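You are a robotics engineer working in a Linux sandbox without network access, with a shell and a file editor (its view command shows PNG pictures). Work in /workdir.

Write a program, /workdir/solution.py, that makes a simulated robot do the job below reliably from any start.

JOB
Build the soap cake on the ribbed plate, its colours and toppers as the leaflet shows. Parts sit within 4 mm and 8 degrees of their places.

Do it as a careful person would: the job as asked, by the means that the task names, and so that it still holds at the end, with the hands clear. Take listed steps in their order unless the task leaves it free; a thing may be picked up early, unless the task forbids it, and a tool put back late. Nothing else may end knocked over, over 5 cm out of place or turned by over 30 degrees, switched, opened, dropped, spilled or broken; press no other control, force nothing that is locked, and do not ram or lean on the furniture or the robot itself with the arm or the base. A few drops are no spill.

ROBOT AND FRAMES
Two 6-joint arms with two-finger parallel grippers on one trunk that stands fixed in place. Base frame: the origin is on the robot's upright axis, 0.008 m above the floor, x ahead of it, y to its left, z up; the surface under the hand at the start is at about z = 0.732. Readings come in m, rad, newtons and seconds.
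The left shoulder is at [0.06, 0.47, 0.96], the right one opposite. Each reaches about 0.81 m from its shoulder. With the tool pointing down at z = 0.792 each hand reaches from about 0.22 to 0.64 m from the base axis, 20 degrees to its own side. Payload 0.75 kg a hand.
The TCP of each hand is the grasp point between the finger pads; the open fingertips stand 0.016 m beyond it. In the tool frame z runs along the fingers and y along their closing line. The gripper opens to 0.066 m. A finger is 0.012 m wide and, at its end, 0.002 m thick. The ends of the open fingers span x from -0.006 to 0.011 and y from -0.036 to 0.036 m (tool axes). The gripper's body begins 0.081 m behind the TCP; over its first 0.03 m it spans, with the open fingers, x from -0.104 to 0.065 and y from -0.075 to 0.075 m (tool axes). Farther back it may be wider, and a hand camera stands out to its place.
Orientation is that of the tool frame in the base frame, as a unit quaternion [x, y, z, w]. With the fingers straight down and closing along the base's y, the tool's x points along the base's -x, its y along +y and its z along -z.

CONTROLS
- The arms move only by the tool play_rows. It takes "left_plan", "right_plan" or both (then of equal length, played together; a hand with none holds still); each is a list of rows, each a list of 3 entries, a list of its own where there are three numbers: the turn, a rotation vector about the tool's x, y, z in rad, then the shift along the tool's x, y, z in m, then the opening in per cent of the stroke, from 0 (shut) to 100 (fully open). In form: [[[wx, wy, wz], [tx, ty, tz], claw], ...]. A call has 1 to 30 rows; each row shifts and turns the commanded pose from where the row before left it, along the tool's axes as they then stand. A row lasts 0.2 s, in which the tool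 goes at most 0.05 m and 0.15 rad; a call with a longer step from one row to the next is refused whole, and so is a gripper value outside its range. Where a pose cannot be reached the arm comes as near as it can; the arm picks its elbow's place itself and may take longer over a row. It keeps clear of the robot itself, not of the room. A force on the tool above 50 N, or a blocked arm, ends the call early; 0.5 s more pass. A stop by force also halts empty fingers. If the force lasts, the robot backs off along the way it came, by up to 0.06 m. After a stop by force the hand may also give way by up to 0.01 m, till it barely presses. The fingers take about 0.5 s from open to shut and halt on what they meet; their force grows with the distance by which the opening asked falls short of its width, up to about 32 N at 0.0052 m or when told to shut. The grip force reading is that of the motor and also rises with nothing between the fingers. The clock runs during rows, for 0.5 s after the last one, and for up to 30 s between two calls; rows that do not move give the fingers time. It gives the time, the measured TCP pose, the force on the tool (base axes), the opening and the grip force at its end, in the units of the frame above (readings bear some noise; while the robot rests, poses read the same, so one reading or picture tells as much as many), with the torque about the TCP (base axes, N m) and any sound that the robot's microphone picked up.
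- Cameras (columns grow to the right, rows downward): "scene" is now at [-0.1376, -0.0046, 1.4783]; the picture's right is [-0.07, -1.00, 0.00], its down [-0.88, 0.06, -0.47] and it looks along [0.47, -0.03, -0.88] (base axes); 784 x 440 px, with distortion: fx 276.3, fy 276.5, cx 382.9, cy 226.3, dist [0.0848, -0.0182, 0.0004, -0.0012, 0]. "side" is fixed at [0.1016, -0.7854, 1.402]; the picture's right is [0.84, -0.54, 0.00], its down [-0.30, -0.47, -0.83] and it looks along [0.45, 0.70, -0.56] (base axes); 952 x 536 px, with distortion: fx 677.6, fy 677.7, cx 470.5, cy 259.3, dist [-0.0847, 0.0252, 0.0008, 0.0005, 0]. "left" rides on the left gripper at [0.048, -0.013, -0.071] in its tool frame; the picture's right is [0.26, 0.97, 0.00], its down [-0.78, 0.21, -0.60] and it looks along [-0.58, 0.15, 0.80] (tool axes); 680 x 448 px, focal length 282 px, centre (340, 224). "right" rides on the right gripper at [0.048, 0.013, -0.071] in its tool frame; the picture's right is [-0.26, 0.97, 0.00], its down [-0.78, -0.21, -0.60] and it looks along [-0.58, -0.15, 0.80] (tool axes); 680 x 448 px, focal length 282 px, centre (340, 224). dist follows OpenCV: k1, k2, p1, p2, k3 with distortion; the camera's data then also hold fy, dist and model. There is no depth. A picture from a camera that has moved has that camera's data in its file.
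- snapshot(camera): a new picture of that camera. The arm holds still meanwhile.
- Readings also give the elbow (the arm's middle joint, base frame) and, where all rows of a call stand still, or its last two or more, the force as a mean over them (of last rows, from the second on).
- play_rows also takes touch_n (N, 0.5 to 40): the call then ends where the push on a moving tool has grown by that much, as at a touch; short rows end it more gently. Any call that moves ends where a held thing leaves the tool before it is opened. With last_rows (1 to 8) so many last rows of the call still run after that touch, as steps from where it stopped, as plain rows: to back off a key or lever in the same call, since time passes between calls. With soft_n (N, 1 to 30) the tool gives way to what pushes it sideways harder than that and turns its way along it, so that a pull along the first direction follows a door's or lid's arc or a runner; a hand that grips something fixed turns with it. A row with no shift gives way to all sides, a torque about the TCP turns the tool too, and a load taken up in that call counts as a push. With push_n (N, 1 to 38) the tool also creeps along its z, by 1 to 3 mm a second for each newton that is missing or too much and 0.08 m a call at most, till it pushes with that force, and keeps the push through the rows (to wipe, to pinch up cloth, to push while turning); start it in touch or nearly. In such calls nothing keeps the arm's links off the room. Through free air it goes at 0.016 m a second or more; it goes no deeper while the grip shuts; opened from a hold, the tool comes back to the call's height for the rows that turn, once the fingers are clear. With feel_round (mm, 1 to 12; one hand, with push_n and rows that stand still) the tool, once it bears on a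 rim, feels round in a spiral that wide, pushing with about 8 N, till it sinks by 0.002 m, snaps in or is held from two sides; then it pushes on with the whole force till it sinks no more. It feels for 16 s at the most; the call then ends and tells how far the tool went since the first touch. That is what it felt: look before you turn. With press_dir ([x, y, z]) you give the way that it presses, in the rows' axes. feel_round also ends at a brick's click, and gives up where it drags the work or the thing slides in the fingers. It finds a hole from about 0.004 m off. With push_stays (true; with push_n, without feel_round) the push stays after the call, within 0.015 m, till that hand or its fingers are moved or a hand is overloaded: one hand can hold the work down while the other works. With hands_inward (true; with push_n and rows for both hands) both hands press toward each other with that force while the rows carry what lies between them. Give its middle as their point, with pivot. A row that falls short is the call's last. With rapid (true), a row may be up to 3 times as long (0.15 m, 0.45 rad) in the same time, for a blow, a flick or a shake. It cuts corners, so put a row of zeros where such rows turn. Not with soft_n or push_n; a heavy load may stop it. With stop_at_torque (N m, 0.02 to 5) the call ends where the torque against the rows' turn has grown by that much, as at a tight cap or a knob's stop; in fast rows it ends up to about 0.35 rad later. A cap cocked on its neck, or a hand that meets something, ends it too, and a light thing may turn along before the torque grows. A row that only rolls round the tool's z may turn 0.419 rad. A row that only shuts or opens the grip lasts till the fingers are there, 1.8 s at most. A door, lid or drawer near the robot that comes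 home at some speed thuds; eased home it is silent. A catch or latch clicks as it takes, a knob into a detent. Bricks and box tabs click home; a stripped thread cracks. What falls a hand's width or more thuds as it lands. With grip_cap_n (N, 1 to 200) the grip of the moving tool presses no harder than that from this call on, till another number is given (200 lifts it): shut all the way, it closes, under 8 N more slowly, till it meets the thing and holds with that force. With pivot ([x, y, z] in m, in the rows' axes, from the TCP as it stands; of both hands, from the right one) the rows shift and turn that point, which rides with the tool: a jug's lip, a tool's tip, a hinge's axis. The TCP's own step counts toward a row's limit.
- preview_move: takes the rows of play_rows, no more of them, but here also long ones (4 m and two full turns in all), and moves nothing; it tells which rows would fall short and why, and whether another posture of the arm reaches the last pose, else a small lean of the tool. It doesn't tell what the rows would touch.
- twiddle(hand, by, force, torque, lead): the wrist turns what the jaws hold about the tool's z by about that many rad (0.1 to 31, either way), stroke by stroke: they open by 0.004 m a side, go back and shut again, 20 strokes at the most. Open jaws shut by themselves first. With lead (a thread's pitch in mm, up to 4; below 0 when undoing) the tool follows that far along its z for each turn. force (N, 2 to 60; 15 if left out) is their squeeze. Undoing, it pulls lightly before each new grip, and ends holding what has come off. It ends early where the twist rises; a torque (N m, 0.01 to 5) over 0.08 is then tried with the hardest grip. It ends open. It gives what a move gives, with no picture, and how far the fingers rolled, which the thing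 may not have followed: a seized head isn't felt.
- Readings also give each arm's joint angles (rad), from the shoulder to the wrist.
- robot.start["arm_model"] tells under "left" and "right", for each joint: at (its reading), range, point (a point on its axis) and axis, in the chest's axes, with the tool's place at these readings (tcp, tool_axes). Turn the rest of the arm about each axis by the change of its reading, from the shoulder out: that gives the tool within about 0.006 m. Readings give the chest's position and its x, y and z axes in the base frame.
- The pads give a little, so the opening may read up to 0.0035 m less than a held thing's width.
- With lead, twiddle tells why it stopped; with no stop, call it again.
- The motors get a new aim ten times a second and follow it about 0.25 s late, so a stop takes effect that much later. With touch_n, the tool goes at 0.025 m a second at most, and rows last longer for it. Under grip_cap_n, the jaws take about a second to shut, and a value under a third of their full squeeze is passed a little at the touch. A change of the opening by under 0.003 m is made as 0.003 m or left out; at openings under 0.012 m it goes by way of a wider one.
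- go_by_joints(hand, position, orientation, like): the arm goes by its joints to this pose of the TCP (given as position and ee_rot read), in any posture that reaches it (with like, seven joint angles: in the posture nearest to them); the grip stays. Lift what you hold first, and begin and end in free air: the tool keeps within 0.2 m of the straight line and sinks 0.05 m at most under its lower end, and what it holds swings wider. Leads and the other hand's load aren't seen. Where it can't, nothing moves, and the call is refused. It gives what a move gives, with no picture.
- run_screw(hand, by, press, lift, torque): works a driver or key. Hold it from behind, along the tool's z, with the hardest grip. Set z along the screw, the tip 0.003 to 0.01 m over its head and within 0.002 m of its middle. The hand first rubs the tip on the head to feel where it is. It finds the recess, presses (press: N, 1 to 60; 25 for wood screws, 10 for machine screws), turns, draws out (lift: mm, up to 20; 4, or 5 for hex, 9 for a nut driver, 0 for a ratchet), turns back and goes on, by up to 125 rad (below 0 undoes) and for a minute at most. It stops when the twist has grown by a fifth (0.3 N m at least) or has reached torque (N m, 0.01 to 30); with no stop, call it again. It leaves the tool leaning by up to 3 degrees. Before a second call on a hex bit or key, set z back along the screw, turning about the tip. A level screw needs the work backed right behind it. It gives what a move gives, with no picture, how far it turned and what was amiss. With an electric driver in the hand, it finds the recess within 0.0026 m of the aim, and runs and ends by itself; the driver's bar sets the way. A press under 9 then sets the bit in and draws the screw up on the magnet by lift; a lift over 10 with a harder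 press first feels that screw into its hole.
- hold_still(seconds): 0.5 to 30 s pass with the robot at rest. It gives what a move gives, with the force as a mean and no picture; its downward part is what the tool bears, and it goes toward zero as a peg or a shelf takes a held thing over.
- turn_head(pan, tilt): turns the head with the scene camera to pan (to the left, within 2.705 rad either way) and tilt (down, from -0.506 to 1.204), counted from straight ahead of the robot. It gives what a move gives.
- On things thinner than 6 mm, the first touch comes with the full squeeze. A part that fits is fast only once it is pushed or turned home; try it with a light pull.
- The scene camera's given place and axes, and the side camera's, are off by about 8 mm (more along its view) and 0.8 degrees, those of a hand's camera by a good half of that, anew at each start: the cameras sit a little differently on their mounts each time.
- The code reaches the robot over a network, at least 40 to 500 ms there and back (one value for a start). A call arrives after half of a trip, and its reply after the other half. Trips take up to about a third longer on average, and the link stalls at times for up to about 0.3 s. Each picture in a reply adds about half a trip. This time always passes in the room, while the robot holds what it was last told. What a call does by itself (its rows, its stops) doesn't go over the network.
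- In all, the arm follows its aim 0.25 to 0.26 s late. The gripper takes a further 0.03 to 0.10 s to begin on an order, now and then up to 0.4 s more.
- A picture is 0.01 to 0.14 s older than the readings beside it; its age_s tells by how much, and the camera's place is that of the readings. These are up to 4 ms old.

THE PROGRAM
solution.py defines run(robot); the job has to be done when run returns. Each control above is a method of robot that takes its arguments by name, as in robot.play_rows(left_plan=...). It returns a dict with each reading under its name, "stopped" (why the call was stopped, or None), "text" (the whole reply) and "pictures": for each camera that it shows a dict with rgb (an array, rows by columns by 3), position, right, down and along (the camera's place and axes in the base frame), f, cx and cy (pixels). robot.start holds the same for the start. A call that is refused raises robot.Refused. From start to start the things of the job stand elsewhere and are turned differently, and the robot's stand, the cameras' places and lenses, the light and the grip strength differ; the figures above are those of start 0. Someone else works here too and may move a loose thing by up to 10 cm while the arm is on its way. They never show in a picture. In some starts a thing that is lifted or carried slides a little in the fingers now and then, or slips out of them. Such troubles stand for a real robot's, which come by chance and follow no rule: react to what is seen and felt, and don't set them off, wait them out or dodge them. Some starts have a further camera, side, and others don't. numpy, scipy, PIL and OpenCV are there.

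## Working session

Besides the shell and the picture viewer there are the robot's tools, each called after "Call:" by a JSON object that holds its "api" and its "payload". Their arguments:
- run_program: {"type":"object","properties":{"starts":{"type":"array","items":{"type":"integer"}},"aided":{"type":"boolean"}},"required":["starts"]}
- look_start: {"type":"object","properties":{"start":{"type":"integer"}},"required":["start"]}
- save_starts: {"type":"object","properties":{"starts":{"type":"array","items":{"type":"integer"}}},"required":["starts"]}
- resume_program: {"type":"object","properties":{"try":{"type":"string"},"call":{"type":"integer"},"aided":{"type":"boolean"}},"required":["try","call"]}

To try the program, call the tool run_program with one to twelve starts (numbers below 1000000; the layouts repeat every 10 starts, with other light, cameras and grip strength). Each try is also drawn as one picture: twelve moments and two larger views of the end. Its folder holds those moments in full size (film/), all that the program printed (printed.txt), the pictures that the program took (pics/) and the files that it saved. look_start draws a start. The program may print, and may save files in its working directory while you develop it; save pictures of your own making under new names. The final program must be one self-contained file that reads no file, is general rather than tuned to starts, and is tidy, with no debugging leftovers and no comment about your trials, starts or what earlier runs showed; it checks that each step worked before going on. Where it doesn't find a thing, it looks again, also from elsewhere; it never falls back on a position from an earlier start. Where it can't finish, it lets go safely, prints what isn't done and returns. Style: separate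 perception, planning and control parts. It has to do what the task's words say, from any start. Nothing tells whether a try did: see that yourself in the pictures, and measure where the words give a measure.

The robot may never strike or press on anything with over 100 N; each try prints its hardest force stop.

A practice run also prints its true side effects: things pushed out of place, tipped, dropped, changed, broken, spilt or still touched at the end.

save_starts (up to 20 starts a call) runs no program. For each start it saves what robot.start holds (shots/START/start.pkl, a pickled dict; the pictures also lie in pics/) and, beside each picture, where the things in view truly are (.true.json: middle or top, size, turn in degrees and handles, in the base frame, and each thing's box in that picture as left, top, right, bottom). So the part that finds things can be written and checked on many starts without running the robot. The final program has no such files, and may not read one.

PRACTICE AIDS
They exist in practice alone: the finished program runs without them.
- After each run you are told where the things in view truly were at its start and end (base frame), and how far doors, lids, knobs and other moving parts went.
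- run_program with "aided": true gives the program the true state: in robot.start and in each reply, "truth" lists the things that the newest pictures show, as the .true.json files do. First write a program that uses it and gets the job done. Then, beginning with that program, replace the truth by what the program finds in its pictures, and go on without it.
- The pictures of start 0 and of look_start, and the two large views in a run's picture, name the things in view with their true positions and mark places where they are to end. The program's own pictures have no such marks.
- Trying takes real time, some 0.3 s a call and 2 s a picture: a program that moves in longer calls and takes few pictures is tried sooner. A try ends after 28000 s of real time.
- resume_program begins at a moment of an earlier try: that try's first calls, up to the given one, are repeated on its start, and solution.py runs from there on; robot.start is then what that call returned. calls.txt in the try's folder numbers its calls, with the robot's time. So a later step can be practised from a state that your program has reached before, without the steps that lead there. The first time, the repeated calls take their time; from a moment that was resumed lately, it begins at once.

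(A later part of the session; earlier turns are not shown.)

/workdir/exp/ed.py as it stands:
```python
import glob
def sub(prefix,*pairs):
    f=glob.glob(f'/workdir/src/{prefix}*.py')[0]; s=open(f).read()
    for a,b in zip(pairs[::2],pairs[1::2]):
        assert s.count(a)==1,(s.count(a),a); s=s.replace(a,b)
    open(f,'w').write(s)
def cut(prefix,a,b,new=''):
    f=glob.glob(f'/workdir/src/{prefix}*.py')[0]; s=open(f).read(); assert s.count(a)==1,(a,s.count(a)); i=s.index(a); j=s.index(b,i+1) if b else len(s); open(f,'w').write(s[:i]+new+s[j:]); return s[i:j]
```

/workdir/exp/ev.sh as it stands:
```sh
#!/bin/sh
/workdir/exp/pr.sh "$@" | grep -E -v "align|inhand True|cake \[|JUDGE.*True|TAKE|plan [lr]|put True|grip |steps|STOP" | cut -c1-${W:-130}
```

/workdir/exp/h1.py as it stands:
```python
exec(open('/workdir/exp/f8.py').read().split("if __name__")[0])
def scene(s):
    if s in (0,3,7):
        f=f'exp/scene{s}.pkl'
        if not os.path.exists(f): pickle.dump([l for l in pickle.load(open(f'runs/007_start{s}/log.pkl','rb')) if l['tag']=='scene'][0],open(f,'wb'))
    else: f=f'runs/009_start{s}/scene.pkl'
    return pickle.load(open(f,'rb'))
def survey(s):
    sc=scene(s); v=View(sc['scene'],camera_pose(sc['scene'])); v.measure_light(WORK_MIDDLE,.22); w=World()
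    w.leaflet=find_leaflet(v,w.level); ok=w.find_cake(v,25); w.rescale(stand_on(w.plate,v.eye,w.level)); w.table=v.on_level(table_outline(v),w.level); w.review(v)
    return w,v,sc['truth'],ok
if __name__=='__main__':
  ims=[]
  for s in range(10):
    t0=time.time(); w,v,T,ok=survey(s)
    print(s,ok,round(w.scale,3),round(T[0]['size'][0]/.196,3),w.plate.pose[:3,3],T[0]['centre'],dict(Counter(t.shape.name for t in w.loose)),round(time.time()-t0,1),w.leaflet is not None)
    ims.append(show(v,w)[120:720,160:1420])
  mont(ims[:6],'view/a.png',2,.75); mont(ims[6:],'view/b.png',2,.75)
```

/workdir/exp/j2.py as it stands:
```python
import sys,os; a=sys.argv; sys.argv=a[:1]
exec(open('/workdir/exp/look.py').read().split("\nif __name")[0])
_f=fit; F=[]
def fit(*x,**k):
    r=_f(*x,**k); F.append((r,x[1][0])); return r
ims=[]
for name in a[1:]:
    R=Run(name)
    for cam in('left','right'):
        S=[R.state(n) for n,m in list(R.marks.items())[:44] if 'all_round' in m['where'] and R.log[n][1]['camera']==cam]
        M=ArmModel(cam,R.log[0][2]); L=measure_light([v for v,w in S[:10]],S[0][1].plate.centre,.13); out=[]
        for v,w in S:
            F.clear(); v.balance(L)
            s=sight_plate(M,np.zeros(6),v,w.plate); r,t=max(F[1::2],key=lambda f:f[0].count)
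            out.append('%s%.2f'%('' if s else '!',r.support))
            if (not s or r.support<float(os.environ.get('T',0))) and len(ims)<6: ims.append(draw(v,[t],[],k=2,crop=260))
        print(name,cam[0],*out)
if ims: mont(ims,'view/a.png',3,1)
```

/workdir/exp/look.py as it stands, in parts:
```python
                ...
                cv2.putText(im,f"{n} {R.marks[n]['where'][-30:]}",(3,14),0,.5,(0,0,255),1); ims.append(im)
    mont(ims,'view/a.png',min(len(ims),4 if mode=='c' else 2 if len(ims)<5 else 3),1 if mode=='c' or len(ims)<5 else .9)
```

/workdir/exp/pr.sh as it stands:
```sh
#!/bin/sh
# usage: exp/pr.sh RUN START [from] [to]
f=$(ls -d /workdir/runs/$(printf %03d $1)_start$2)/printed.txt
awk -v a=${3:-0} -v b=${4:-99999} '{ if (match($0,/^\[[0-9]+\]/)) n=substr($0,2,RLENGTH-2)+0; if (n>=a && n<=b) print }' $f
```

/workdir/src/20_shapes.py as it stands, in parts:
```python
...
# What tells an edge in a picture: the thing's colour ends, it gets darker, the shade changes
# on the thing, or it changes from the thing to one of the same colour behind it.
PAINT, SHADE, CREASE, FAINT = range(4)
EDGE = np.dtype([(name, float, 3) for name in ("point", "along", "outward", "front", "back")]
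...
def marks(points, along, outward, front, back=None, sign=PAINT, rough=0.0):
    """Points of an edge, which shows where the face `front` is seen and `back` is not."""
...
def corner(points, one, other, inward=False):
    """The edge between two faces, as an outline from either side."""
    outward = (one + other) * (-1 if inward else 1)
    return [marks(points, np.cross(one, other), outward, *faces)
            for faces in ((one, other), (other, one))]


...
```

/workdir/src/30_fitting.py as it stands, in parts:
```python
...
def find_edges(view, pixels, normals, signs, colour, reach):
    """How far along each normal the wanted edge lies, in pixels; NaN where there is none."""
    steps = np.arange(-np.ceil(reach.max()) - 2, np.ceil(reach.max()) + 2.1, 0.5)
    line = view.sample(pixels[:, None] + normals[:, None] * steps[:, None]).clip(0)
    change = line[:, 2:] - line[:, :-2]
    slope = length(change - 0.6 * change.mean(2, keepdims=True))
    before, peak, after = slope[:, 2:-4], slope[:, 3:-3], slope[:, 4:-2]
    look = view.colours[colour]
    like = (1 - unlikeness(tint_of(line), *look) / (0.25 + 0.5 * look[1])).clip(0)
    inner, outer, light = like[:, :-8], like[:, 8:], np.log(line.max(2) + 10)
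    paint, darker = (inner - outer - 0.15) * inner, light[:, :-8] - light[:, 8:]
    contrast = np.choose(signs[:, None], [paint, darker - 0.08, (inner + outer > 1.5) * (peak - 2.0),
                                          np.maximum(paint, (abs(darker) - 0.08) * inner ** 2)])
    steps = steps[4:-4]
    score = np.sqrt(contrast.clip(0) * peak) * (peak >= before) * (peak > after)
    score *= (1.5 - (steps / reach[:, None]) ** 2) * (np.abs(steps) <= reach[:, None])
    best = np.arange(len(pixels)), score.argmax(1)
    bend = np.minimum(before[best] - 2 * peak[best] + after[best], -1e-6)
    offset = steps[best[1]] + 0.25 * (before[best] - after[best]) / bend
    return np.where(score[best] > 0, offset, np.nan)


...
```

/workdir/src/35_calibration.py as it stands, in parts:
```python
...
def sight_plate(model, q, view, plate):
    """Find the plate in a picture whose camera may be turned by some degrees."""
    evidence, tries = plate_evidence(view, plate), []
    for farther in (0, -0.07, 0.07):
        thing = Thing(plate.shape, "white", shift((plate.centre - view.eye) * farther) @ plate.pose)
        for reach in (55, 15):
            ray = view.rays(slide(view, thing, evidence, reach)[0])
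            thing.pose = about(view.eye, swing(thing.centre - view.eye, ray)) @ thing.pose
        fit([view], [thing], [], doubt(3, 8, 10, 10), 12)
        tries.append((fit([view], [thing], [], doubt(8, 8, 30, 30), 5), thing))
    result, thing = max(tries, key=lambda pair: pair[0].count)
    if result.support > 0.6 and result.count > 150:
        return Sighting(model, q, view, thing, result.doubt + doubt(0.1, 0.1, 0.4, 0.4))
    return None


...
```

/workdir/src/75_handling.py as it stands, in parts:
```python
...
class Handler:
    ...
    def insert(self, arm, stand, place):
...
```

View /workdir/view/a.png

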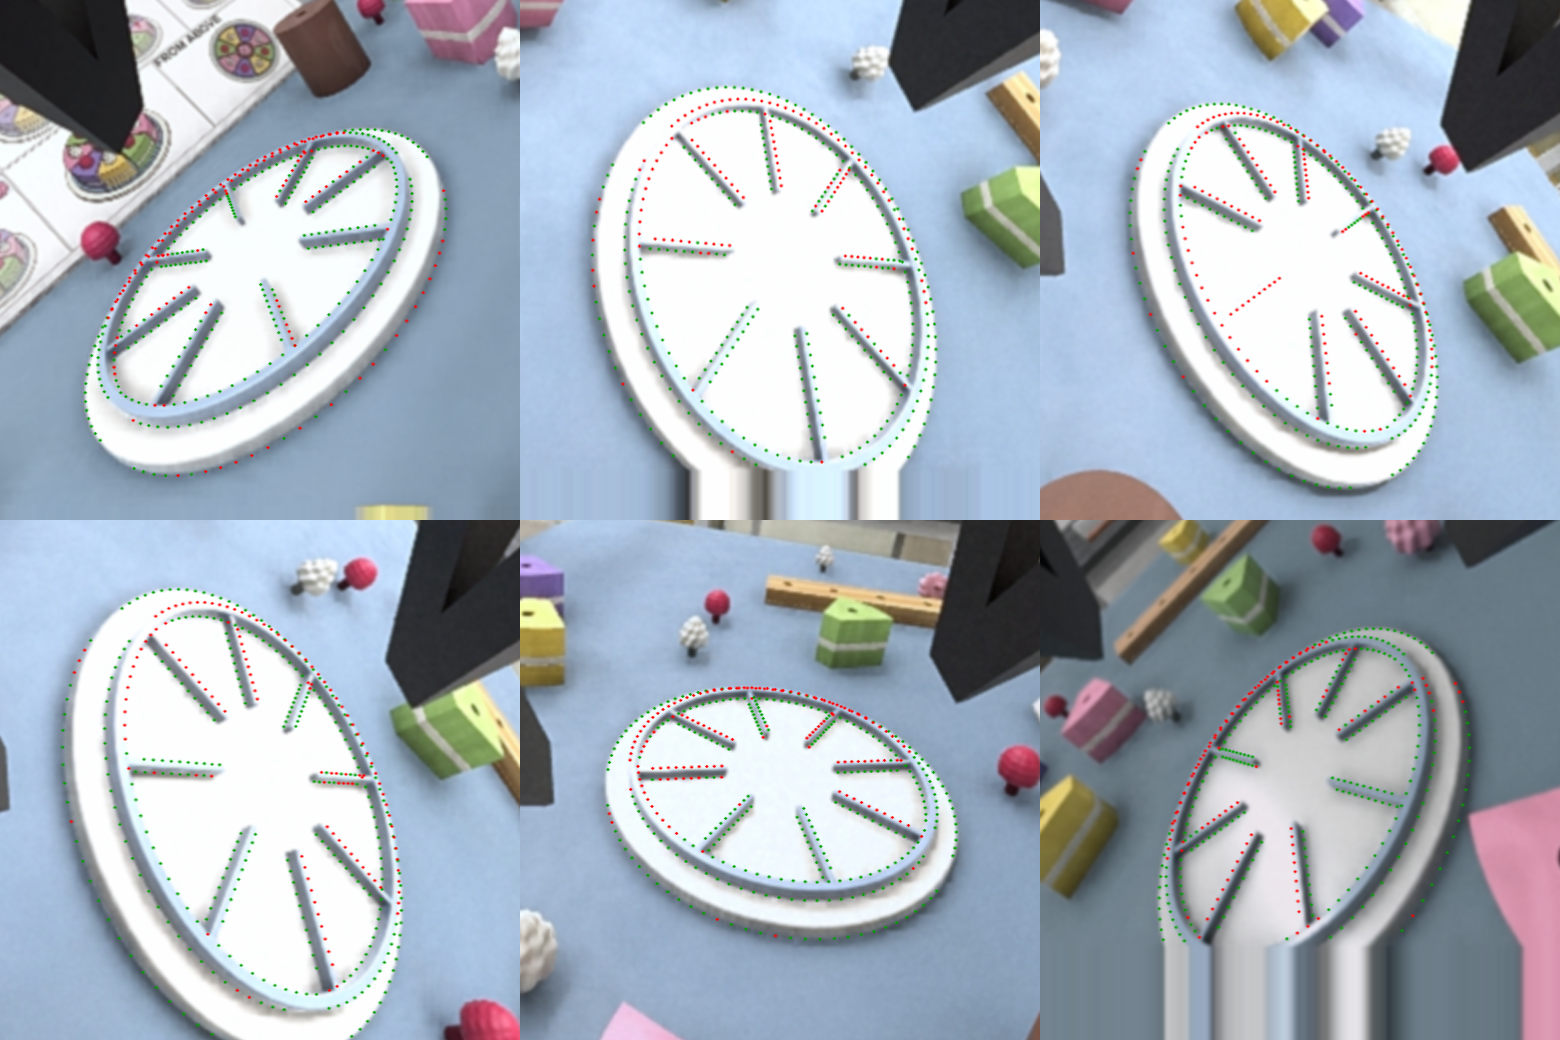

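```bash
cd /workdir && cat > /tmp/e.py <<'E'
import sys; sys.path.insert(0,'/workdir/exp')
from ed import *
sub('20','''# on the thing, or it changes from the thing to one of the same colour behind it.
PAINT, SHADE, CREASE, FAINT = range(4)''','''# on the thing, it changes from the thing to one of the same colour, or either of the first two.
PAINT, SHADE, CREASE, FAINT, DULL = range(5)''',
'''    outward = (one + other) * (-1 if inward else 1)
    return [marks(points, np.cross(one, other), outward, *faces)
''','''    outward = (one + other) * (-1 if inward else 1)
    return [marks(points, np.cross(one, other), outward, *faces, sign=DULL if inward else PAINT)
''')
sub('30','''    contrast = np.choose(signs[:, None], [paint, darker - 0.08, (inner + outer > 1.5) * (peak - 2.0),
                                          np.maximum(paint, (abs(darker) - 0.08) * inner ** 2)])
''','''    contrast = np.choose(signs[:, None], [paint, darker - 0.08, (inner + outer > 1.5) * (peak - 2.0),
                                          np.maximum(paint, (abs(darker) - 0.08) * inner ** 2),
                                          np.maximum(paint, (darker - 0.12) * inner ** 2 / 2)])
''')
sub('35','result.support > 0.6 and result.count > 150','result.good and result.count > 150')
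E
python3 /tmp/e.py;  python3 exp/j2.py 12:16 12:12 12:14; sed -i 's/\([a-zA-Z_]*\)\.measure_light(\([^;]*\))/\1.balance(measure_light([\1],\2))/' exp/f8.py exp/h1.py; grep -n measure_light exp/f8.py exp/h1.py | cut -c1-200; W=110 exp/ev.sh 12 14
```

```text
12:16 l 0.88 0.90 0.73 0.95 0.94 0.84 0.78 0.74 0.89 0.92 0.84 0.98 0.81 0.90 0.95 0.74 0.86 0.79 0.93 0.94 0.82
12:16 r 0.90 0.86 0.69 0.79 0.80 0.73 0.78 0.95 0.91 0.77 0.94 0.62 0.70 0.84 0.74 0.75 0.84 0.84 0.95 0.93
12:12 l 0.80 0.96 0.96 0.96 0.96 0.75 0.75 0.75 0.97 0.96
12:12 r 0.73 0.78 0.96 0.70 0.72 0.89 0.99 0.83 0.99 0.80
12:14 l 0.96 0.86 0.73 0.95 0.75 0.92 0.74 0.74 0.74 0.93
12:14 r 0.95 0.93 0.72 0.71 0.86 0.93 0.76 0.93 0.89 0.93
exp/f8.py:13:    v=View(sc['scene'],camera_pose(sc['scene'])); v.balance(measure_light([v],WORK_MIDDLE,.22)); w=World()
exp/h1.py:9:    sc=scene(s); v=View(sc['scene'],camera_pose(sc['scene'])); v.balance(measure_light([v],WORK_MIDDLE,.22)); w=World()
[71] calib [ 0.507 -0.107  0.734] yaw -6.5 scale 1.014 20 misfit [1.1 1.2 3.5]
[71] calib [ 0.507 -0.107  0.734] yaw -6.5 scale 1.016 27 misfit [1.  1.1 3.6]
[71] stock {'rack of 5': 1, 'rack of 4': 1, 'wedge': 8, 'rose': 1, 'core': 1, 'berry': 4, 'swirl': 4}
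[169]   put False right famhigh full skew0 lean40 cost9.0 q[ 0.96  0.83  1.38 -0.41  1.52  2.66]
[223]   put False left famfull skew0 lean10 cost7.0 q[-1.12  0.88  1.13  0.15  1.12 -1.23]
[275]   put False right famside skew0 lean30 cost8.6 q[-0.04  1.03  0.93 -0.59  1.21  1.73]
[356]   put False left famfull skew0 lean10 cost19.3 q[-0.74  0.89  1.12  0.16  1.2  -1.64]
Looking again: the left arm was stopped: stopped in row 4 (left hand): the held thing left the tool; the comma
[381] survey [ 0.507 -0.107  0.735] {'rack of 4': 1, 'rose': 1, 'core': 1, 'berry': 4, 'swirl': 5, 'wedge': 2,
Looking again: the left arm was stopped: stopped in row 2 (left hand): the held thing left the tool; the comma
[402] survey [ 0.507 -0.107  0.735] {'rack of 4': 1, 'rose': 1, 'core': 1, 'berry': 4, 'swirl': 5, 'wedge': 2,
Looking again: the left arm was stopped: stopped in row 3 (left hand): the held thing left the tool; the comma
[420] survey [ 0.507 -0.107  0.735] {'rack of 4': 1, 'rose': 1, 'core': 1, 'berry': 4, 'swirl': 5, 'wedge': 2,
[436]   put False left famhigh full skew0 lean50 cost21.7 q[-1.1   0.96  1.22  0.96  1.21 -2.04]
Looking again: the left arm was stopped: stopped in row 4 (left hand): the held thing left the tool; the comma
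[463] survey [ 0.507 -0.107  0.735] {'rack of 4': 1, 'rose': 1, 'core': 1, 'berry': 4, 'swirl': 5, 'wedge': 2,
[480]   put False left famhigh full skew0 lean50 cost21.8 q[-0.63  1.04  1.05 -0.93  1.39  2.04]
Looking again: the fingers did not close on the wedge as planned.
[504] survey [ 0.507 -0.107  0.735] {'rack of 4': 1, 'rose': 1, 'core': 1, 'berry': 4, 'swirl': 6, 'wedge': 2,
Looking again: the left arm was stopped: stopped in row 2 (left hand): the held thing left the tool; the comma
[524] survey [ 0.507 -0.107  0.735] {'rack of 4': 1, 'rose': 1, 'core': 1, 'berry': 4, 'swirl': 6, 'wedge': 2,
Looking again: the left arm was stopped: stopped in row 3 (left hand): the held thing left the tool; the comma
[545] survey [ 0.507 -0.107  0.735] {'rack of 4': 1, 'rose': 1, 'core': 1, 'berry': 4, 'swirl': 6, 'wedge': 2,
Looking again: the left arm was stopped: stopped in row 2 (left hand): the held thing left the tool; the comma
[568] survey [ 0.507 -0.107  0.735] {'rack of 4': 1, 'rose': 1, 'core': 1, 'berry': 4, 'swirl': 6, 'wedge': 2,
Looking again: the left arm was stopped: stopped in row 2 (left hand): the held thing left the tool; the comma
[589] survey [ 0.507 -0.107  0.735] {'rack of 4': 1, 'rose': 1, 'core': 1, 'berry': 4, 'swirl': 6, 'wedge': 2,
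Looking again: the left arm was stopped: stopped in row 2 (left hand): the held thing left the tool; the comma
[610] survey [ 0.507 -0.107  0.735] {'rack of 4': 1, 'rose': 1, 'core': 1, 'berry': 4, 'swirl': 6, 'wedge': 2,
[622]   put False right famfull skew0 lean20 cost19.2 q[ 1.12  0.92  1.09 -0.39  1.    1.29]
Looking again: the left arm was stopped: stopped in row 2 (left hand): the held thing left the tool; the comma
[651] survey [ 0.507 -0.107  0.735] {'rack of 4': 1, 'rose': 1, 'core': 1, 'berry': 4, 'swirl': 6, 'wedge': 2,
[668]   put False left famhigh full skew0 lean50 cost21.8 q[-0.64  0.84  1.47 -1.17  1.    2.06]
Stopping: there is no headway after many tries. Not done: the green wedge in slot 1, the green wedge in slot 5
[681] cpu 130
```

```bash
cd /workdir && exp/pr.sh 12 14 340 680 | grep -E "TAKE|plan|put|grip" | cut -c1-120 | sed 's/the green wedge in//; s/(.green., .wedge.)//' | head -60; python3 exp/look.py 12:14 e 364-374 497-499 
```

```text
[341] TAKE  slot 1  [0.562 0.112 0.757] tilt 0
[341]   plan left famfull skew0 lean10 cost19.5 q[-0.64  1.15  0.6   0.11  1.35 -0.95]
[354]   grip 53.0
[356]   put False left famfull skew0 lean10 cost19.3 q[-0.74  0.89  1.12  0.16  1.2  -1.64]
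[364] TAKE  slot 1  [0.479 0.121 0.758] tilt 0
[364]   plan left famhigh edge skew0 lean40 cost12.5 q[-0.4   0.93  1.17 -0.79  1.26  1.96]
[381] TAKE  slot 1  [0.478 0.12  0.758] tilt 0
[381]   plan left famhigh edge skew0 lean40 cost15.5 q[-0.4   0.93  1.18 -0.79  1.26  1.95]
[384]   plan left famhigh edge skew0 lean40 cost12.5 q[-0.41  0.8   1.45 -0.92  0.99  1.89]
[402] TAKE  slot 1  [0.473 0.116 0.758] tilt 0
[402]   plan left famhigh edge skew0 lean40 cost15.5 q[-0.41  0.8   1.45 -0.93  0.99  1.89]
[405]   plan left famhigh edge skew0 lean40 cost12.9 q[-0.56  0.63  1.81 -1.34  0.45  1.77]
[420] TAKE  slot 1  [0.467 0.1   0.758] tilt 0
[420]   plan left famhigh edge skew0 lean40 cost16.0 q[-0.56  0.63  1.81 -1.37  0.45  1.79]
[423]   plan left famhigh full skew-6 lean50 cost18.5 q[-0.58  0.68  1.82 -1.93  0.51  2.17]
[434]   grip 53.4
[436]   put False left famhigh full skew0 lean50 cost21.7 q[-1.1   0.96  1.22  0.96  1.21 -2.04]
[446] TAKE  slot 1  [0.441 0.06  0.758] tilt 0
[446]   plan left famhigh edge skew0 lean40 cost12.5 q[-1.07  1.07  0.88  0.66  1.46 -1.99]
[463] TAKE  slot 1  [0.441 0.06  0.758] tilt 0
[463]   plan left famhigh edge skew0 lean40 cost15.5 q[-1.07  1.08  0.86  0.66  1.48 -1.99]
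[468]   plan left famhigh full skew-6 lean50 cost18.0 q[-1.08  1.08  0.96  0.87  1.41 -2.16]
[478]   grip 53.0
[480]   put False left famhigh full skew0 lean50 cost21.8 q[-0.63  1.04  1.05 -0.93  1.39  2.04]
[489] TAKE  slot 1  [0.38  0.016 0.758] tilt 0
[489]   plan left famhigh edge skew0 lean40 cost12.5 q[-0.67  0.84  1.36 -0.9   1.03  1.86]
[499]   grip 0.0
Looking again: the fingers did not close on the wedge as planned.
[504] TAKE  slot 1  [0.381 0.017 0.758] tilt 0
[504]   plan left famhigh edge skew0 lean40 cost15.5 q[-0.67  0.84  1.37 -0.9   1.03  1.86]
[507]   plan left famhigh edge skew0 lean40 cost12.7 q[-0.81  0.65  1.75 -1.26  0.5   1.74]
[524] TAKE  slot 1  [0.358 0.001 0.758] tilt 0
[524]   plan left famhigh edge skew0 lean40 cost15.7 q[-0.81  0.65  1.75 -1.27  0.5   1.74]
[527]   plan left famhigh edge skew0 lean40 cost16.2 q[-0.95  0.61  1.84 -1.59  0.18  1.69]
[545] TAKE  slot 1  [ 0.352 -0.01   0.758] tilt 0
[545]   plan left famhigh full skew-6 lean50 cost18.3 q[-0.81  0.71  1.76 -1.73  0.59  2.07]
[548]   plan left famhigh edge skew0 lean40 cost14.2 q[-1.11  0.65  1.75  1.25  0.3  -1.58]
[568] TAKE  slot 1  [ 0.351 -0.025  0.758] tilt 0
[568]   plan left famhigh edge skew0 lean40 cost17.0 q[-1.12  0.65  1.75  1.26  0.31 -1.6 ]
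[571]   plan left famhigh edge skew0 lean40 cost12.5 q[-1.23  0.78  1.48  0.95  0.74 -1.69]
[589] TAKE  slot 1  [ 0.355 -0.037  0.758] tilt 0
[589]   plan left famhigh edge skew0 lean40 cost15.5 q[-1.23  0.78  1.48  0.95  0.73 -1.69]
[592]   plan left famhigh edge skew0 lean40 cost12.5 q[-1.26  1.06  0.9   0.72  1.29 -1.8 ]
[610] TAKE  slot 1  [ 0.394 -0.045  0.757] tilt 0
[610]   plan right famfull skew0 lean20 cost19.2 q[ 0.98  0.7   1.54 -0.31  0.62  0.73]
[620]   grip 53.0
[622]   put False right famfull skew0 lean20 cost19.2 q[ 1.12  0.92  1.09 -0.39  1.    1.29]
[630] TAKE  slot 1  [0.381 0.02  0.758] tilt 0
[630]   plan left famhigh edge skew0 lean40 cost12.5 q[-1.21  0.9   1.22  0.76  1.2  -1.95]
[651] TAKE  slot 1  [0.381 0.02  0.758] tilt 0
[651]   plan left famhigh edge skew0 lean40 cost15.5 q[-1.21  0.91  1.22  0.75  1.2  -1.95]
[655]   plan left famhigh full skew-6 lean50 cost18.0 q[-1.21  1.02  1.08  0.9   1.33 -2.17]
[666]   grip 53.4
[668]   put False left famhigh full skew0 lean50 cost21.8 q[-0.64  0.84  1.47 -1.17  1.    2.06]
```

View /workdir/view/a.png

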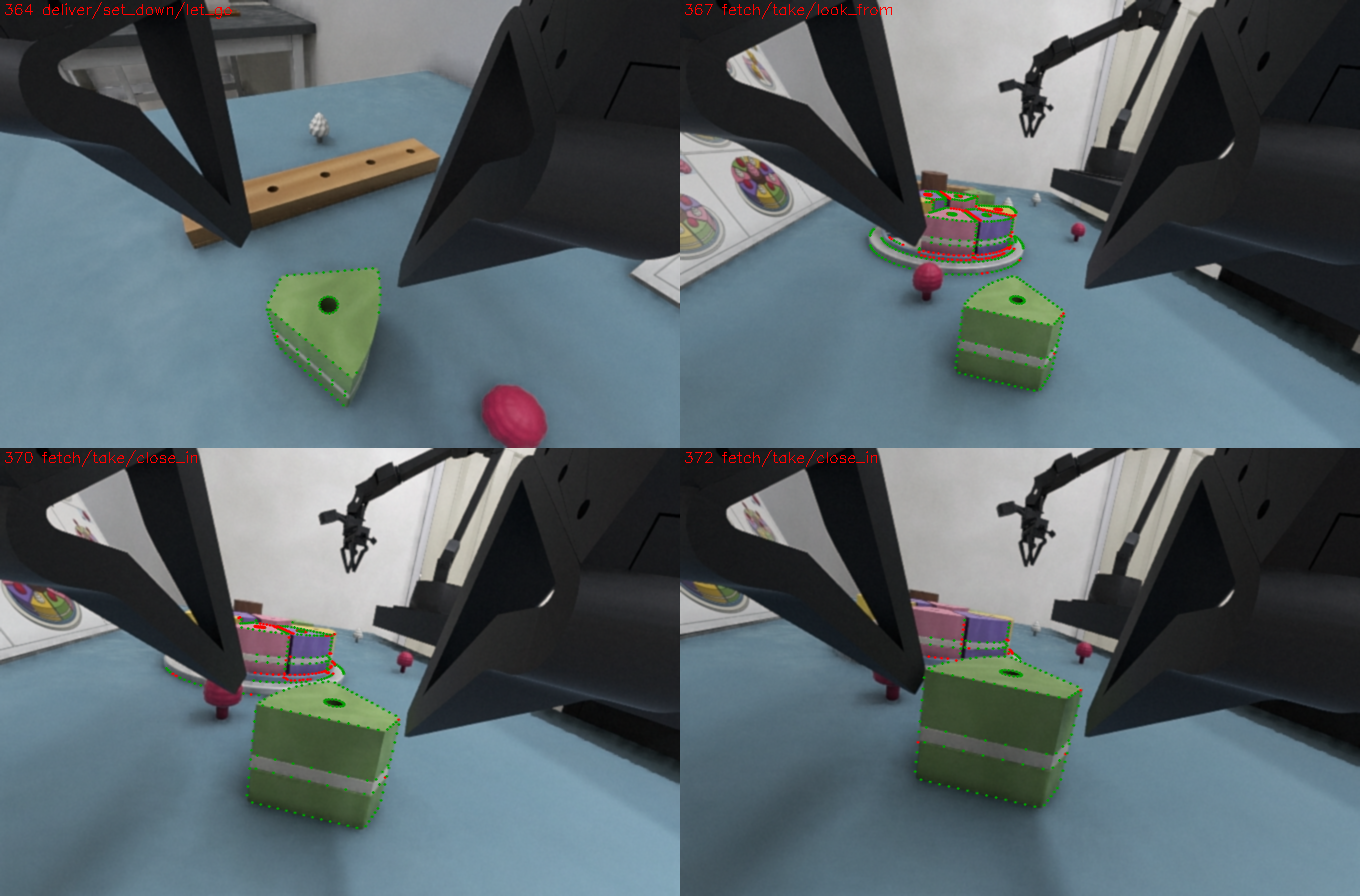

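```bash
cd /workdir && W=125 exp/ev.sh 12 12 0 1060 | grep -v survey | head -70; echo; W=125 exp/ev.sh 12 17 0 750 | grep -v survey | head -40
```

```text
[68] calib [ 0.511 -0.014  0.746] yaw 3.6 scale 0.992 19 misfit [1.3 1.8 3.7]
[68] calib [ 0.51  -0.014  0.746] yaw 3.6 scale 0.994 26 misfit [1.2 1.7 9.1]
[68] stock {'rack of 5': 1, 'rack of 4': 1, 'wedge': 8, 'rose': 1, 'core': 1, 'berry': 4, 'swirl': 4}
Looking again: the left arm was stopped: stopped in row 5 (left hand): the held thing left the tool; the commanded pose is no
Looking again: the right arm was stopped: stopped in row 6 (right hand): the held thing left the tool; the commanded pose is 
[513]     inhand False [ 0. -0.  0.  0.  0. -0.] sup 0.47 25
Looking again: the swirl is not in the fingers as it was.
[520]   put False right famfull skew0 lean50 cost9.4 q[ 0.56  0.73  1.48 -0.06  1.12  0.1 ]
Looking again: the swirl is no longer where it was.
[559]   put False right famfull skew0 lean90 cost8.9 q[ 0.92  0.7   1.64 -0.83  0.81  1.79]
[583]   put False right famfull skew0 lean80 cost8.7 q[ 0.85  0.61  1.77 -0.57  0.6   1.18]
[608]   put False right famfull skew0 lean90 cost8.9 q[ 0.91  0.6   1.87 -1.01  0.53  1.65]
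[633]   put False right famfull skew0 lean80 cost8.7 q[ 0.85  0.61  1.77 -0.57  0.6   1.18]
[660]   put False right famfull skew0 lean90 cost8.9 q[ 0.91  0.6   1.87 -1.01  0.53  1.65]
[686]   put False right famfull skew0 lean90 cost8.9 q[ 0.91  0.6   1.87 -1.01  0.53  1.65]
Looking again: the swirl is no longer where it was.
[732]   put False right famfull skew0 lean90 cost8.9 q[ 0.91  0.6   1.87 -1.01  0.53  1.65]
[760]   put False right famfull skew0 lean90 cost8.9 q[ 0.91  0.6   1.87 -1.01  0.53  1.65]
[786]   put False right famfull skew0 lean90 cost8.9 q[ 0.91  0.6   1.87 -1.01  0.53  1.65]
[813]   put False right famfull skew0 lean90 cost8.9 q[ 0.91  0.6   1.87 -1.01  0.53  1.65]
[840]   put False right famfull skew0 lean90 cost8.9 q[ 0.91  0.6   1.87 -1.01  0.53  1.65]

[69] calib [0.435 0.025 0.734] yaw 5.8 scale 1.069 20 misfit [1.  1.3 2.6]
[69] calib [0.435 0.025 0.734] yaw 5.8 scale 1.068 27 misfit [1.  1.2 2.6]
[69] stock {'rack of 5': 1, 'rack of 4': 1, 'wedge': 8, 'rose': 1, 'core': 1, 'berry': 3, 'swirl': 4}
[304]   put False left famside skew0 lean20 cost8.0 q[-0.6   0.84  1.26  0.36  0.73 -0.71]
Looking again: the berry is no longer where it was.
[649]   put False right famfull skew0 lean20 cost7.0 q[ 0.55  1.02  0.93 -0.02  0.85  0.07]
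[671]   put False right famfull skew0 lean-40 cost7.1 q[0.4  1.04 1.05 0.81 0.77 1.75]
[680]   plan None
[680]   plan None
[680] SHOVE ('red', 'berry') [ 0.599 -0.076  0.746] ('right', array([ 0.39,  1.12,  0.98,  1.07,  0.78, -0.05]), array([-0.01
Looking again: the berry could not be brought to its place as things lay.
[693]   JUDGE berry 1 False [-0. -0.  0. -0.  0.  0.] sup 0.00 40
[718]   plan None
[718]   plan None
[718] SHOVE ('red', 'berry') [ 0.542 -0.025  0.747] ('right', array([ 0.58,  1.01,  1.18,  1.18,  0.68, -0.13]), array([ 0.02
Looking again: the berry could not be brought to its place as things lay.
[730]   plan None
[733]   plan None
[733]   plan None
[733] SHOVE ('red', 'berry') [ 0.529 -0.055  0.747] ('right', array([0.6 , 0.92, 1.3 , 0.93, 0.63, 0.08]), array([ 0.035, -0.
Looking again: the berry could not be brought to its place as things lay.
[748]   plan None
[748]   plan None
[748] SHOVE ('red', 'berry') [ 0.547 -0.037  0.746] ('right', array([0.6 , 1.01, 1.11, 0.83, 0.69, 0.21]), array([ 0.035, -0.
```

```bash
cd /workdir && exp/pr.sh 12 17 612 682 | grep -v align | cut -c1-120; echo; exp/pr.sh 12 12 498 612 | grep -v -E "align|survey" | cut -c1-120; python3 exp/look.py 12:17 c 620-680
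```

```text
[612]   grip 23.8
[614]     inhand True [ 1.4  0.2 -1.6  0.3  0.  -0.1] sup 0.86 44
[614]   put True left famfull skew0 lean30 cost0.0 q[-0.88  0.85  1.17  0.03  0.57  0.17]
[616]     inhand True [ 0.1  0.1 -0.4 -0.   0.   0.1] sup 0.88 45
[616]     cake [ 0.1  0.1 -0.6  2.  -0.4  0. ] sup 0.78 69 part [-0.4  0.2 -0.  -5.7  2.1 71.7]
[616]   JUDGE wedge 7 True [-0.2  0.   0.6 -0.2 -0.3  0.4] sup 0.83 42
[621]     inhand True [ 0.2  0.5 -0.5  0.  -0.  -0.1] sup 0.98 50
[621]     cake [-0.2 -0.4  0.3 -0.3 -0.  -0.1] sup 0.86 83 part [-0.5  1.4  0.   0.   0.2 15.6]
[627]     inhand True [ 0.1 -0.9  0.2  0.  -0.  -0.1] sup 0.94 33
[627]     cake [ 0.   0.2 -0.  -0.   0.   0. ] sup 0.75 65 part [-0.3 -1.2  0.   1.2 -0.1  4.3]
[630]   JUDGE berry 7 True [ 0.2  0.2 -0.   0.7 -0.2 -0.9] sup 1.00 40
[630] TAKE the red berry in slot 1 ('red', 'berry') [ 0.655 -0.386  0.746] tilt 0
[630]   plan right famfull skew0 lean30 cost0.1 q[ 0.04  0.87  1.32  0.52  0.57 -0.94]
[635]   plan right famfull skew0 lean30 cost0.3 q[0.   0.88 1.36 0.75 0.57 1.84]
[637]   plan right famfull skew0 lean30 cost0.1 q[ 0.06  0.85  1.35  0.45  0.52 -0.77]
[647]   grip 24.4
[649]     inhand True [  0.6 -14.3  -0.7  -1.5  -0.1   0. ] sup 0.69 27
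[649]   put False right famfull skew0 lean20 cost7.0 q[ 0.55  1.02  0.93 -0.02  0.85  0.07]
[651]     inhand True [ 0.8  0.3 -0.7 -0.1 -0.1  0.4] sup 0.64 25
[657] TAKE the red berry in slot 1 ('red', 'berry') [ 0.61  -0.133  0.747] tilt 89
[657]   plan right famfull skew0 lean-60 cost7.8 q[ 0.55  0.97  1.12 -0.06  0.54  0.02]
[659]   plan right famfull skew0 lean-40 cost7.0 q[ 0.54  1.    1.02  0.02  0.69 -0.04]
[669]   grip 23.8
[671]     inhand True [-0.2 -3.5  0.3  0.2  0.5 -0.4] sup 0.97 32
[671]   put False right famfull skew0 lean-40 cost7.1 q[0.4  1.04 1.05 0.81 0.77 1.75]
[673]     inhand True [-0.1 -1.7  0.1 -0.1 -0.1  0.1] sup 0.91 30
[680] TAKE the red berry in slot 1 ('red', 'berry') [ 0.599 -0.076  0.746] tilt 58
[680]   plan None
[680]   plan None
[680] SHOVE ('red', 'berry') [ 0.599 -0.076  0.746] ('right', array([ 0.39,  1.12,  0.98,  1.07,  0.78, -0.05]), array([

[499]   plan right famfull skew0 lean50 cost13.1 q[ 0.05  1.18  0.81  0.27  0.33 -0.47]
[511]   grip 22.0
[513]     inhand False [ 0. -0.  0.  0.  0. -0.] sup 0.47 25
Looking again: the swirl is not in the fingers as it was.
[520]   put False right famfull skew0 lean50 cost9.4 q[ 0.56  0.73  1.48 -0.06  1.12  0.1 ]
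[523]     inhand True [ 0.2  1.9  0.5  0.6  0.2 -0.6] sup 0.82 47
[530] TAKE the white swirl in slot 0 ('white', 'swirl') [ 0.452 -0.235  0.759] tilt 59
[530]   plan right famfull skew0 lean40 cost3.0 q[ 0.59  0.53  1.94 -0.24  0.36 -2.88]
[533]   plan right famfull skew0 lean30 cost1.3 q[ 0.36  0.6   1.84  0.76  0.69 -1.88]
Looking again: the swirl is no longer where it was.
[542] TAKE the white swirl in slot 0 ('white', 'swirl') [ 0.445 -0.232  0.765] tilt 0
[542]   plan right famfull skew0 lean30 cost1.3 q[ 0.35  0.66  1.72  0.63  0.89 -2.04]
[545]   plan right famfull skew0 lean40 cost1.7 q[0.41 0.75 1.48 0.29 1.09 1.  ]
[548]   plan right famfull skew0 lean90 cost8.8 q[ 0.54  1.03  0.95 -0.02  1.68  0.08]
[557]   grip 22.0
[559]     inhand True [ 0.1  0.5  0.7  1.7  0.7 -0.7] sup 0.82 50
[559]   put False right famfull skew0 lean90 cost8.9 q[ 0.92  0.7   1.64 -0.83  0.81  1.79]
[562]     inhand True [ 0.1  1.3  0.5 -0.2 -0.  -1. ] sup 0.84 51
[568] TAKE the white swirl in slot 0 ('white', 'swirl') [ 0.467 -0.152  0.759] tilt 60
[568]   plan right famfull skew0 lean30 cost1.6 q[ 0.88  0.76  1.53 -0.81  0.83 -1.43]
[570]   plan right famfull skew0 lean80 cost8.7 q[0.48 0.98 1.09 0.46 1.34 1.04]
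[581]   grip 22.0
[583]     inhand True [ 0.3  2.4  1.2  0.3  0.9 -0.7] sup 0.85 51
[583]   put False right famfull skew0 lean80 cost8.7 q[ 0.85  0.61  1.77 -0.57  0.6   1.18]
[586]     inhand True [ 0.4  3.5  0.3  0.2  0.2 -0.9] sup 0.83 50
[592] TAKE the white swirl in slot 0 ('white', 'swirl') [ 0.438 -0.161  0.759] tilt 60
[592]   plan right famfull skew0 lean40 cost2.2 q[ 0.76  0.6   1.8  -0.39  0.45 -2.56]
[595]   plan right famfull skew0 lean90 cost8.8 q[0.59 1.04 0.92 0.18 1.58 0.51]
[606]   grip 21.8
[608]     inhand True [ 0.2  1.5  1.   0.8  0.9 -0.8] sup 0.81 48
[608]   put False right famfull skew0 lean90 cost8.9 q[ 0.91  0.6   1.87 -1.01  0.53  1.65]
[611]     inhand True [ 0.2  1.8  0.5  0.   0.  -1. ] sup 0.80 47
```

View /workdir/view/a.png

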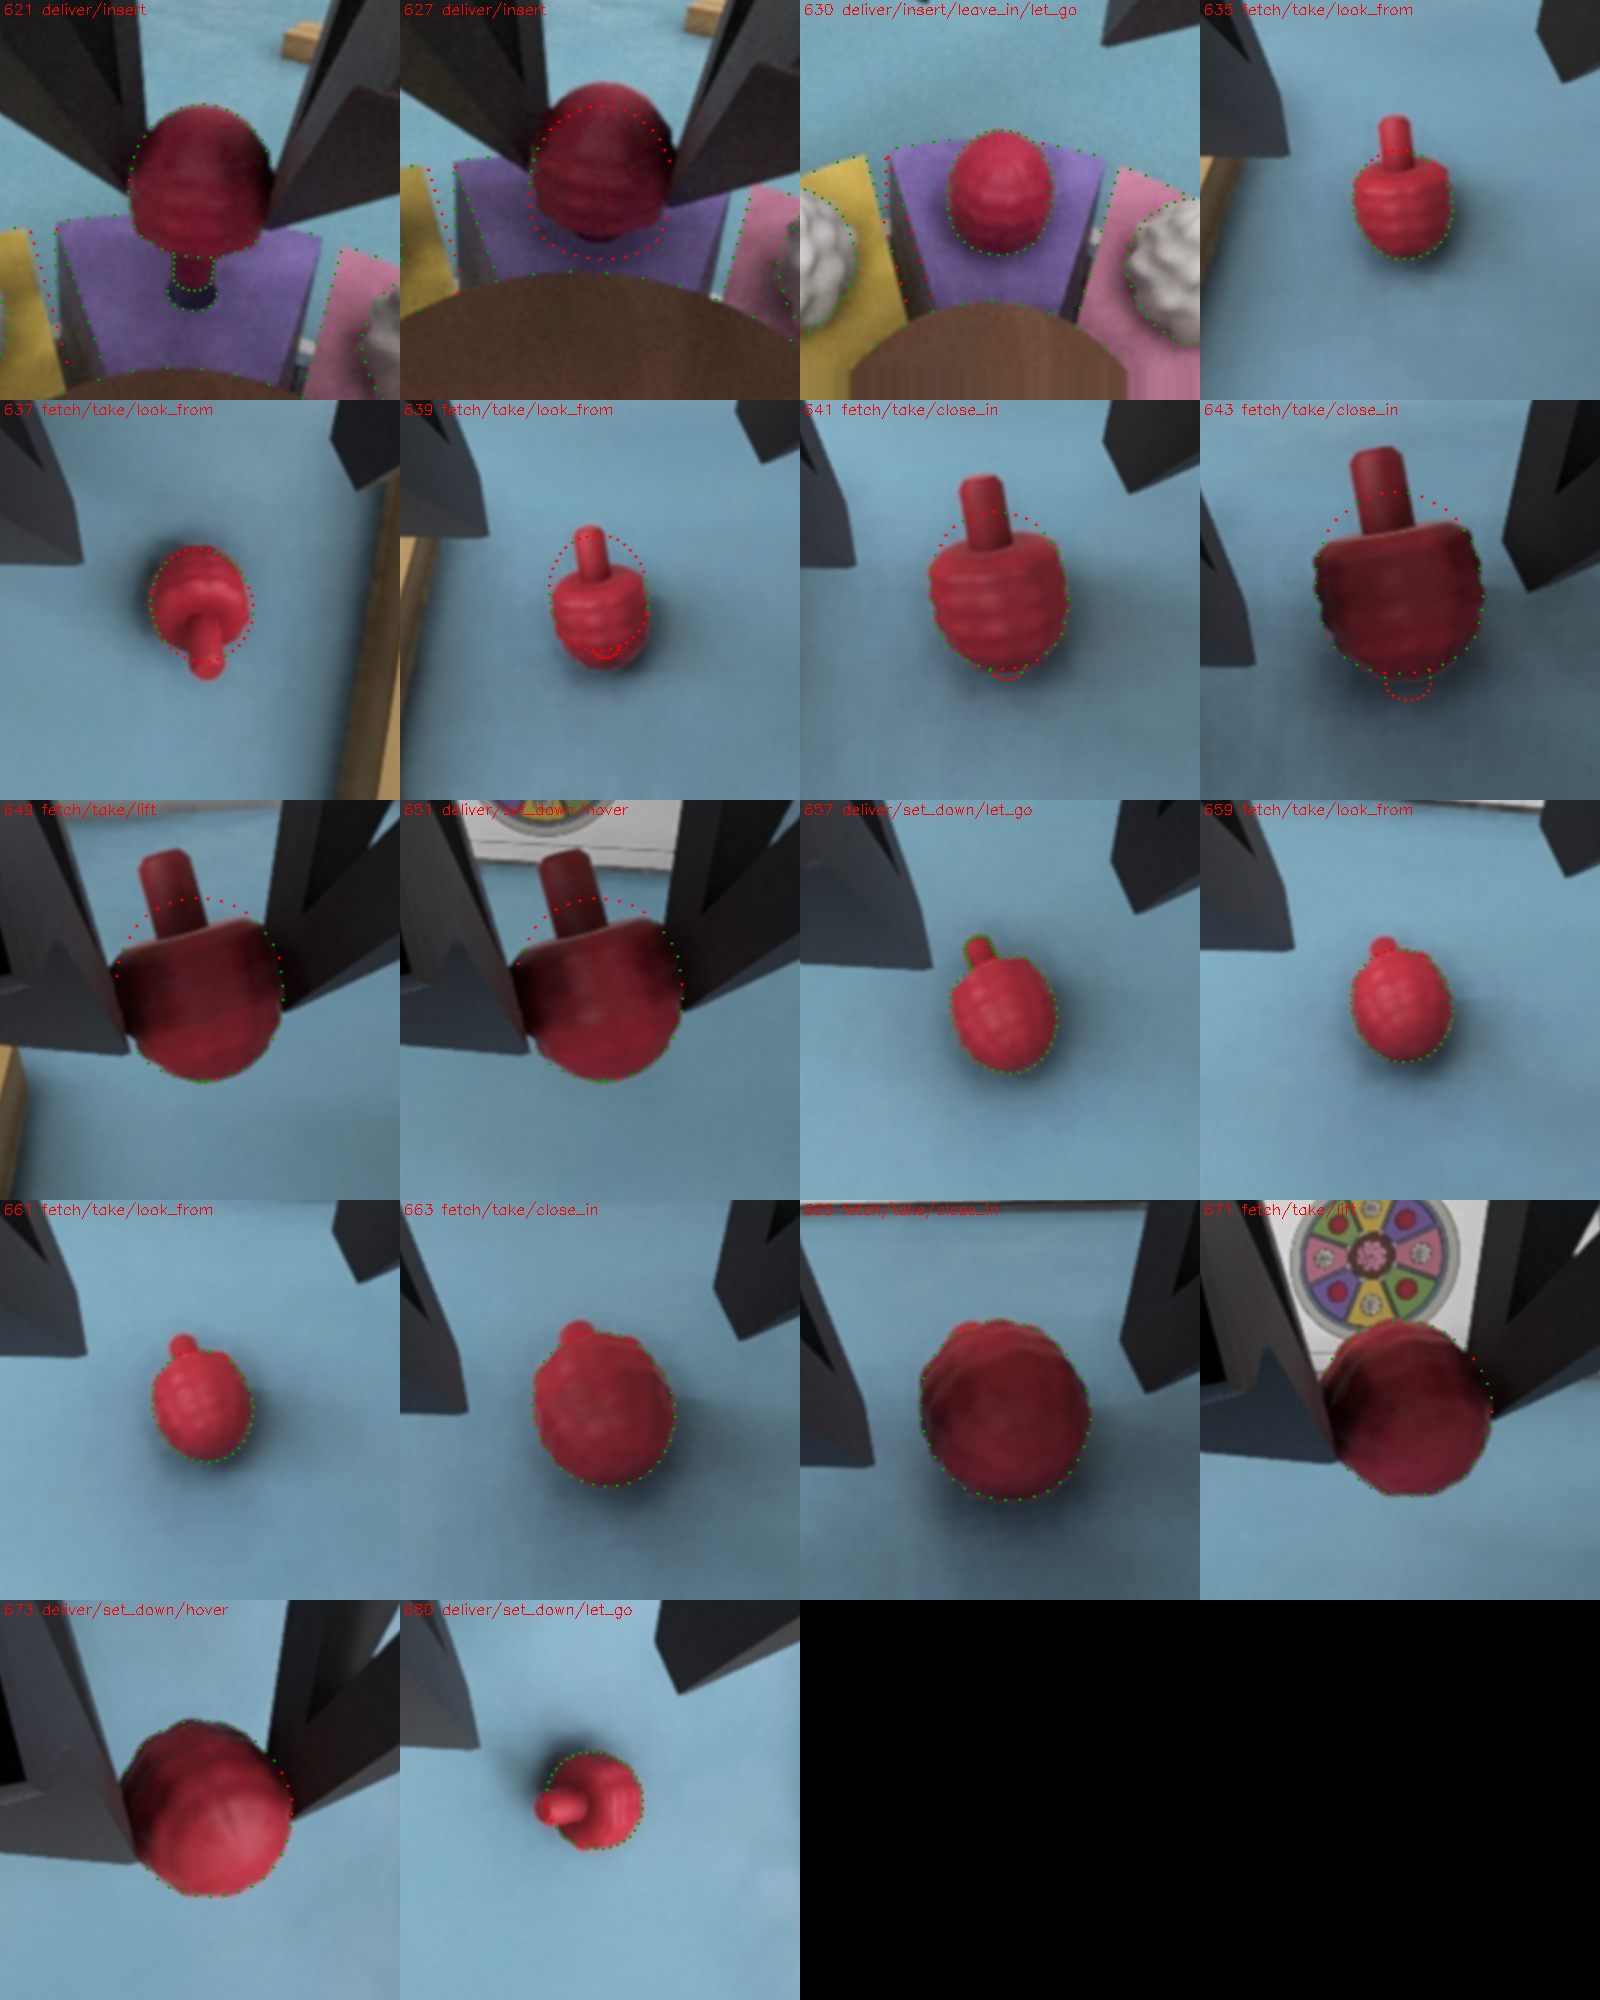

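```bash
cd /workdir && sed -i "s/min(len(ims),4 if mode=='c' else 2 if len(ims)<5 else 3),1 if mode=='c' or len(ims)<5 else .9)/min(len(ims),5 if mode=='c' else 2 if len(ims)<5 else 3),.7 if mode=='c' else 1 if len(ims)<5 else .8)/" exp/look.py && python3 exp/look.py 12:12 c 500-596
```

```text
(no output)
```

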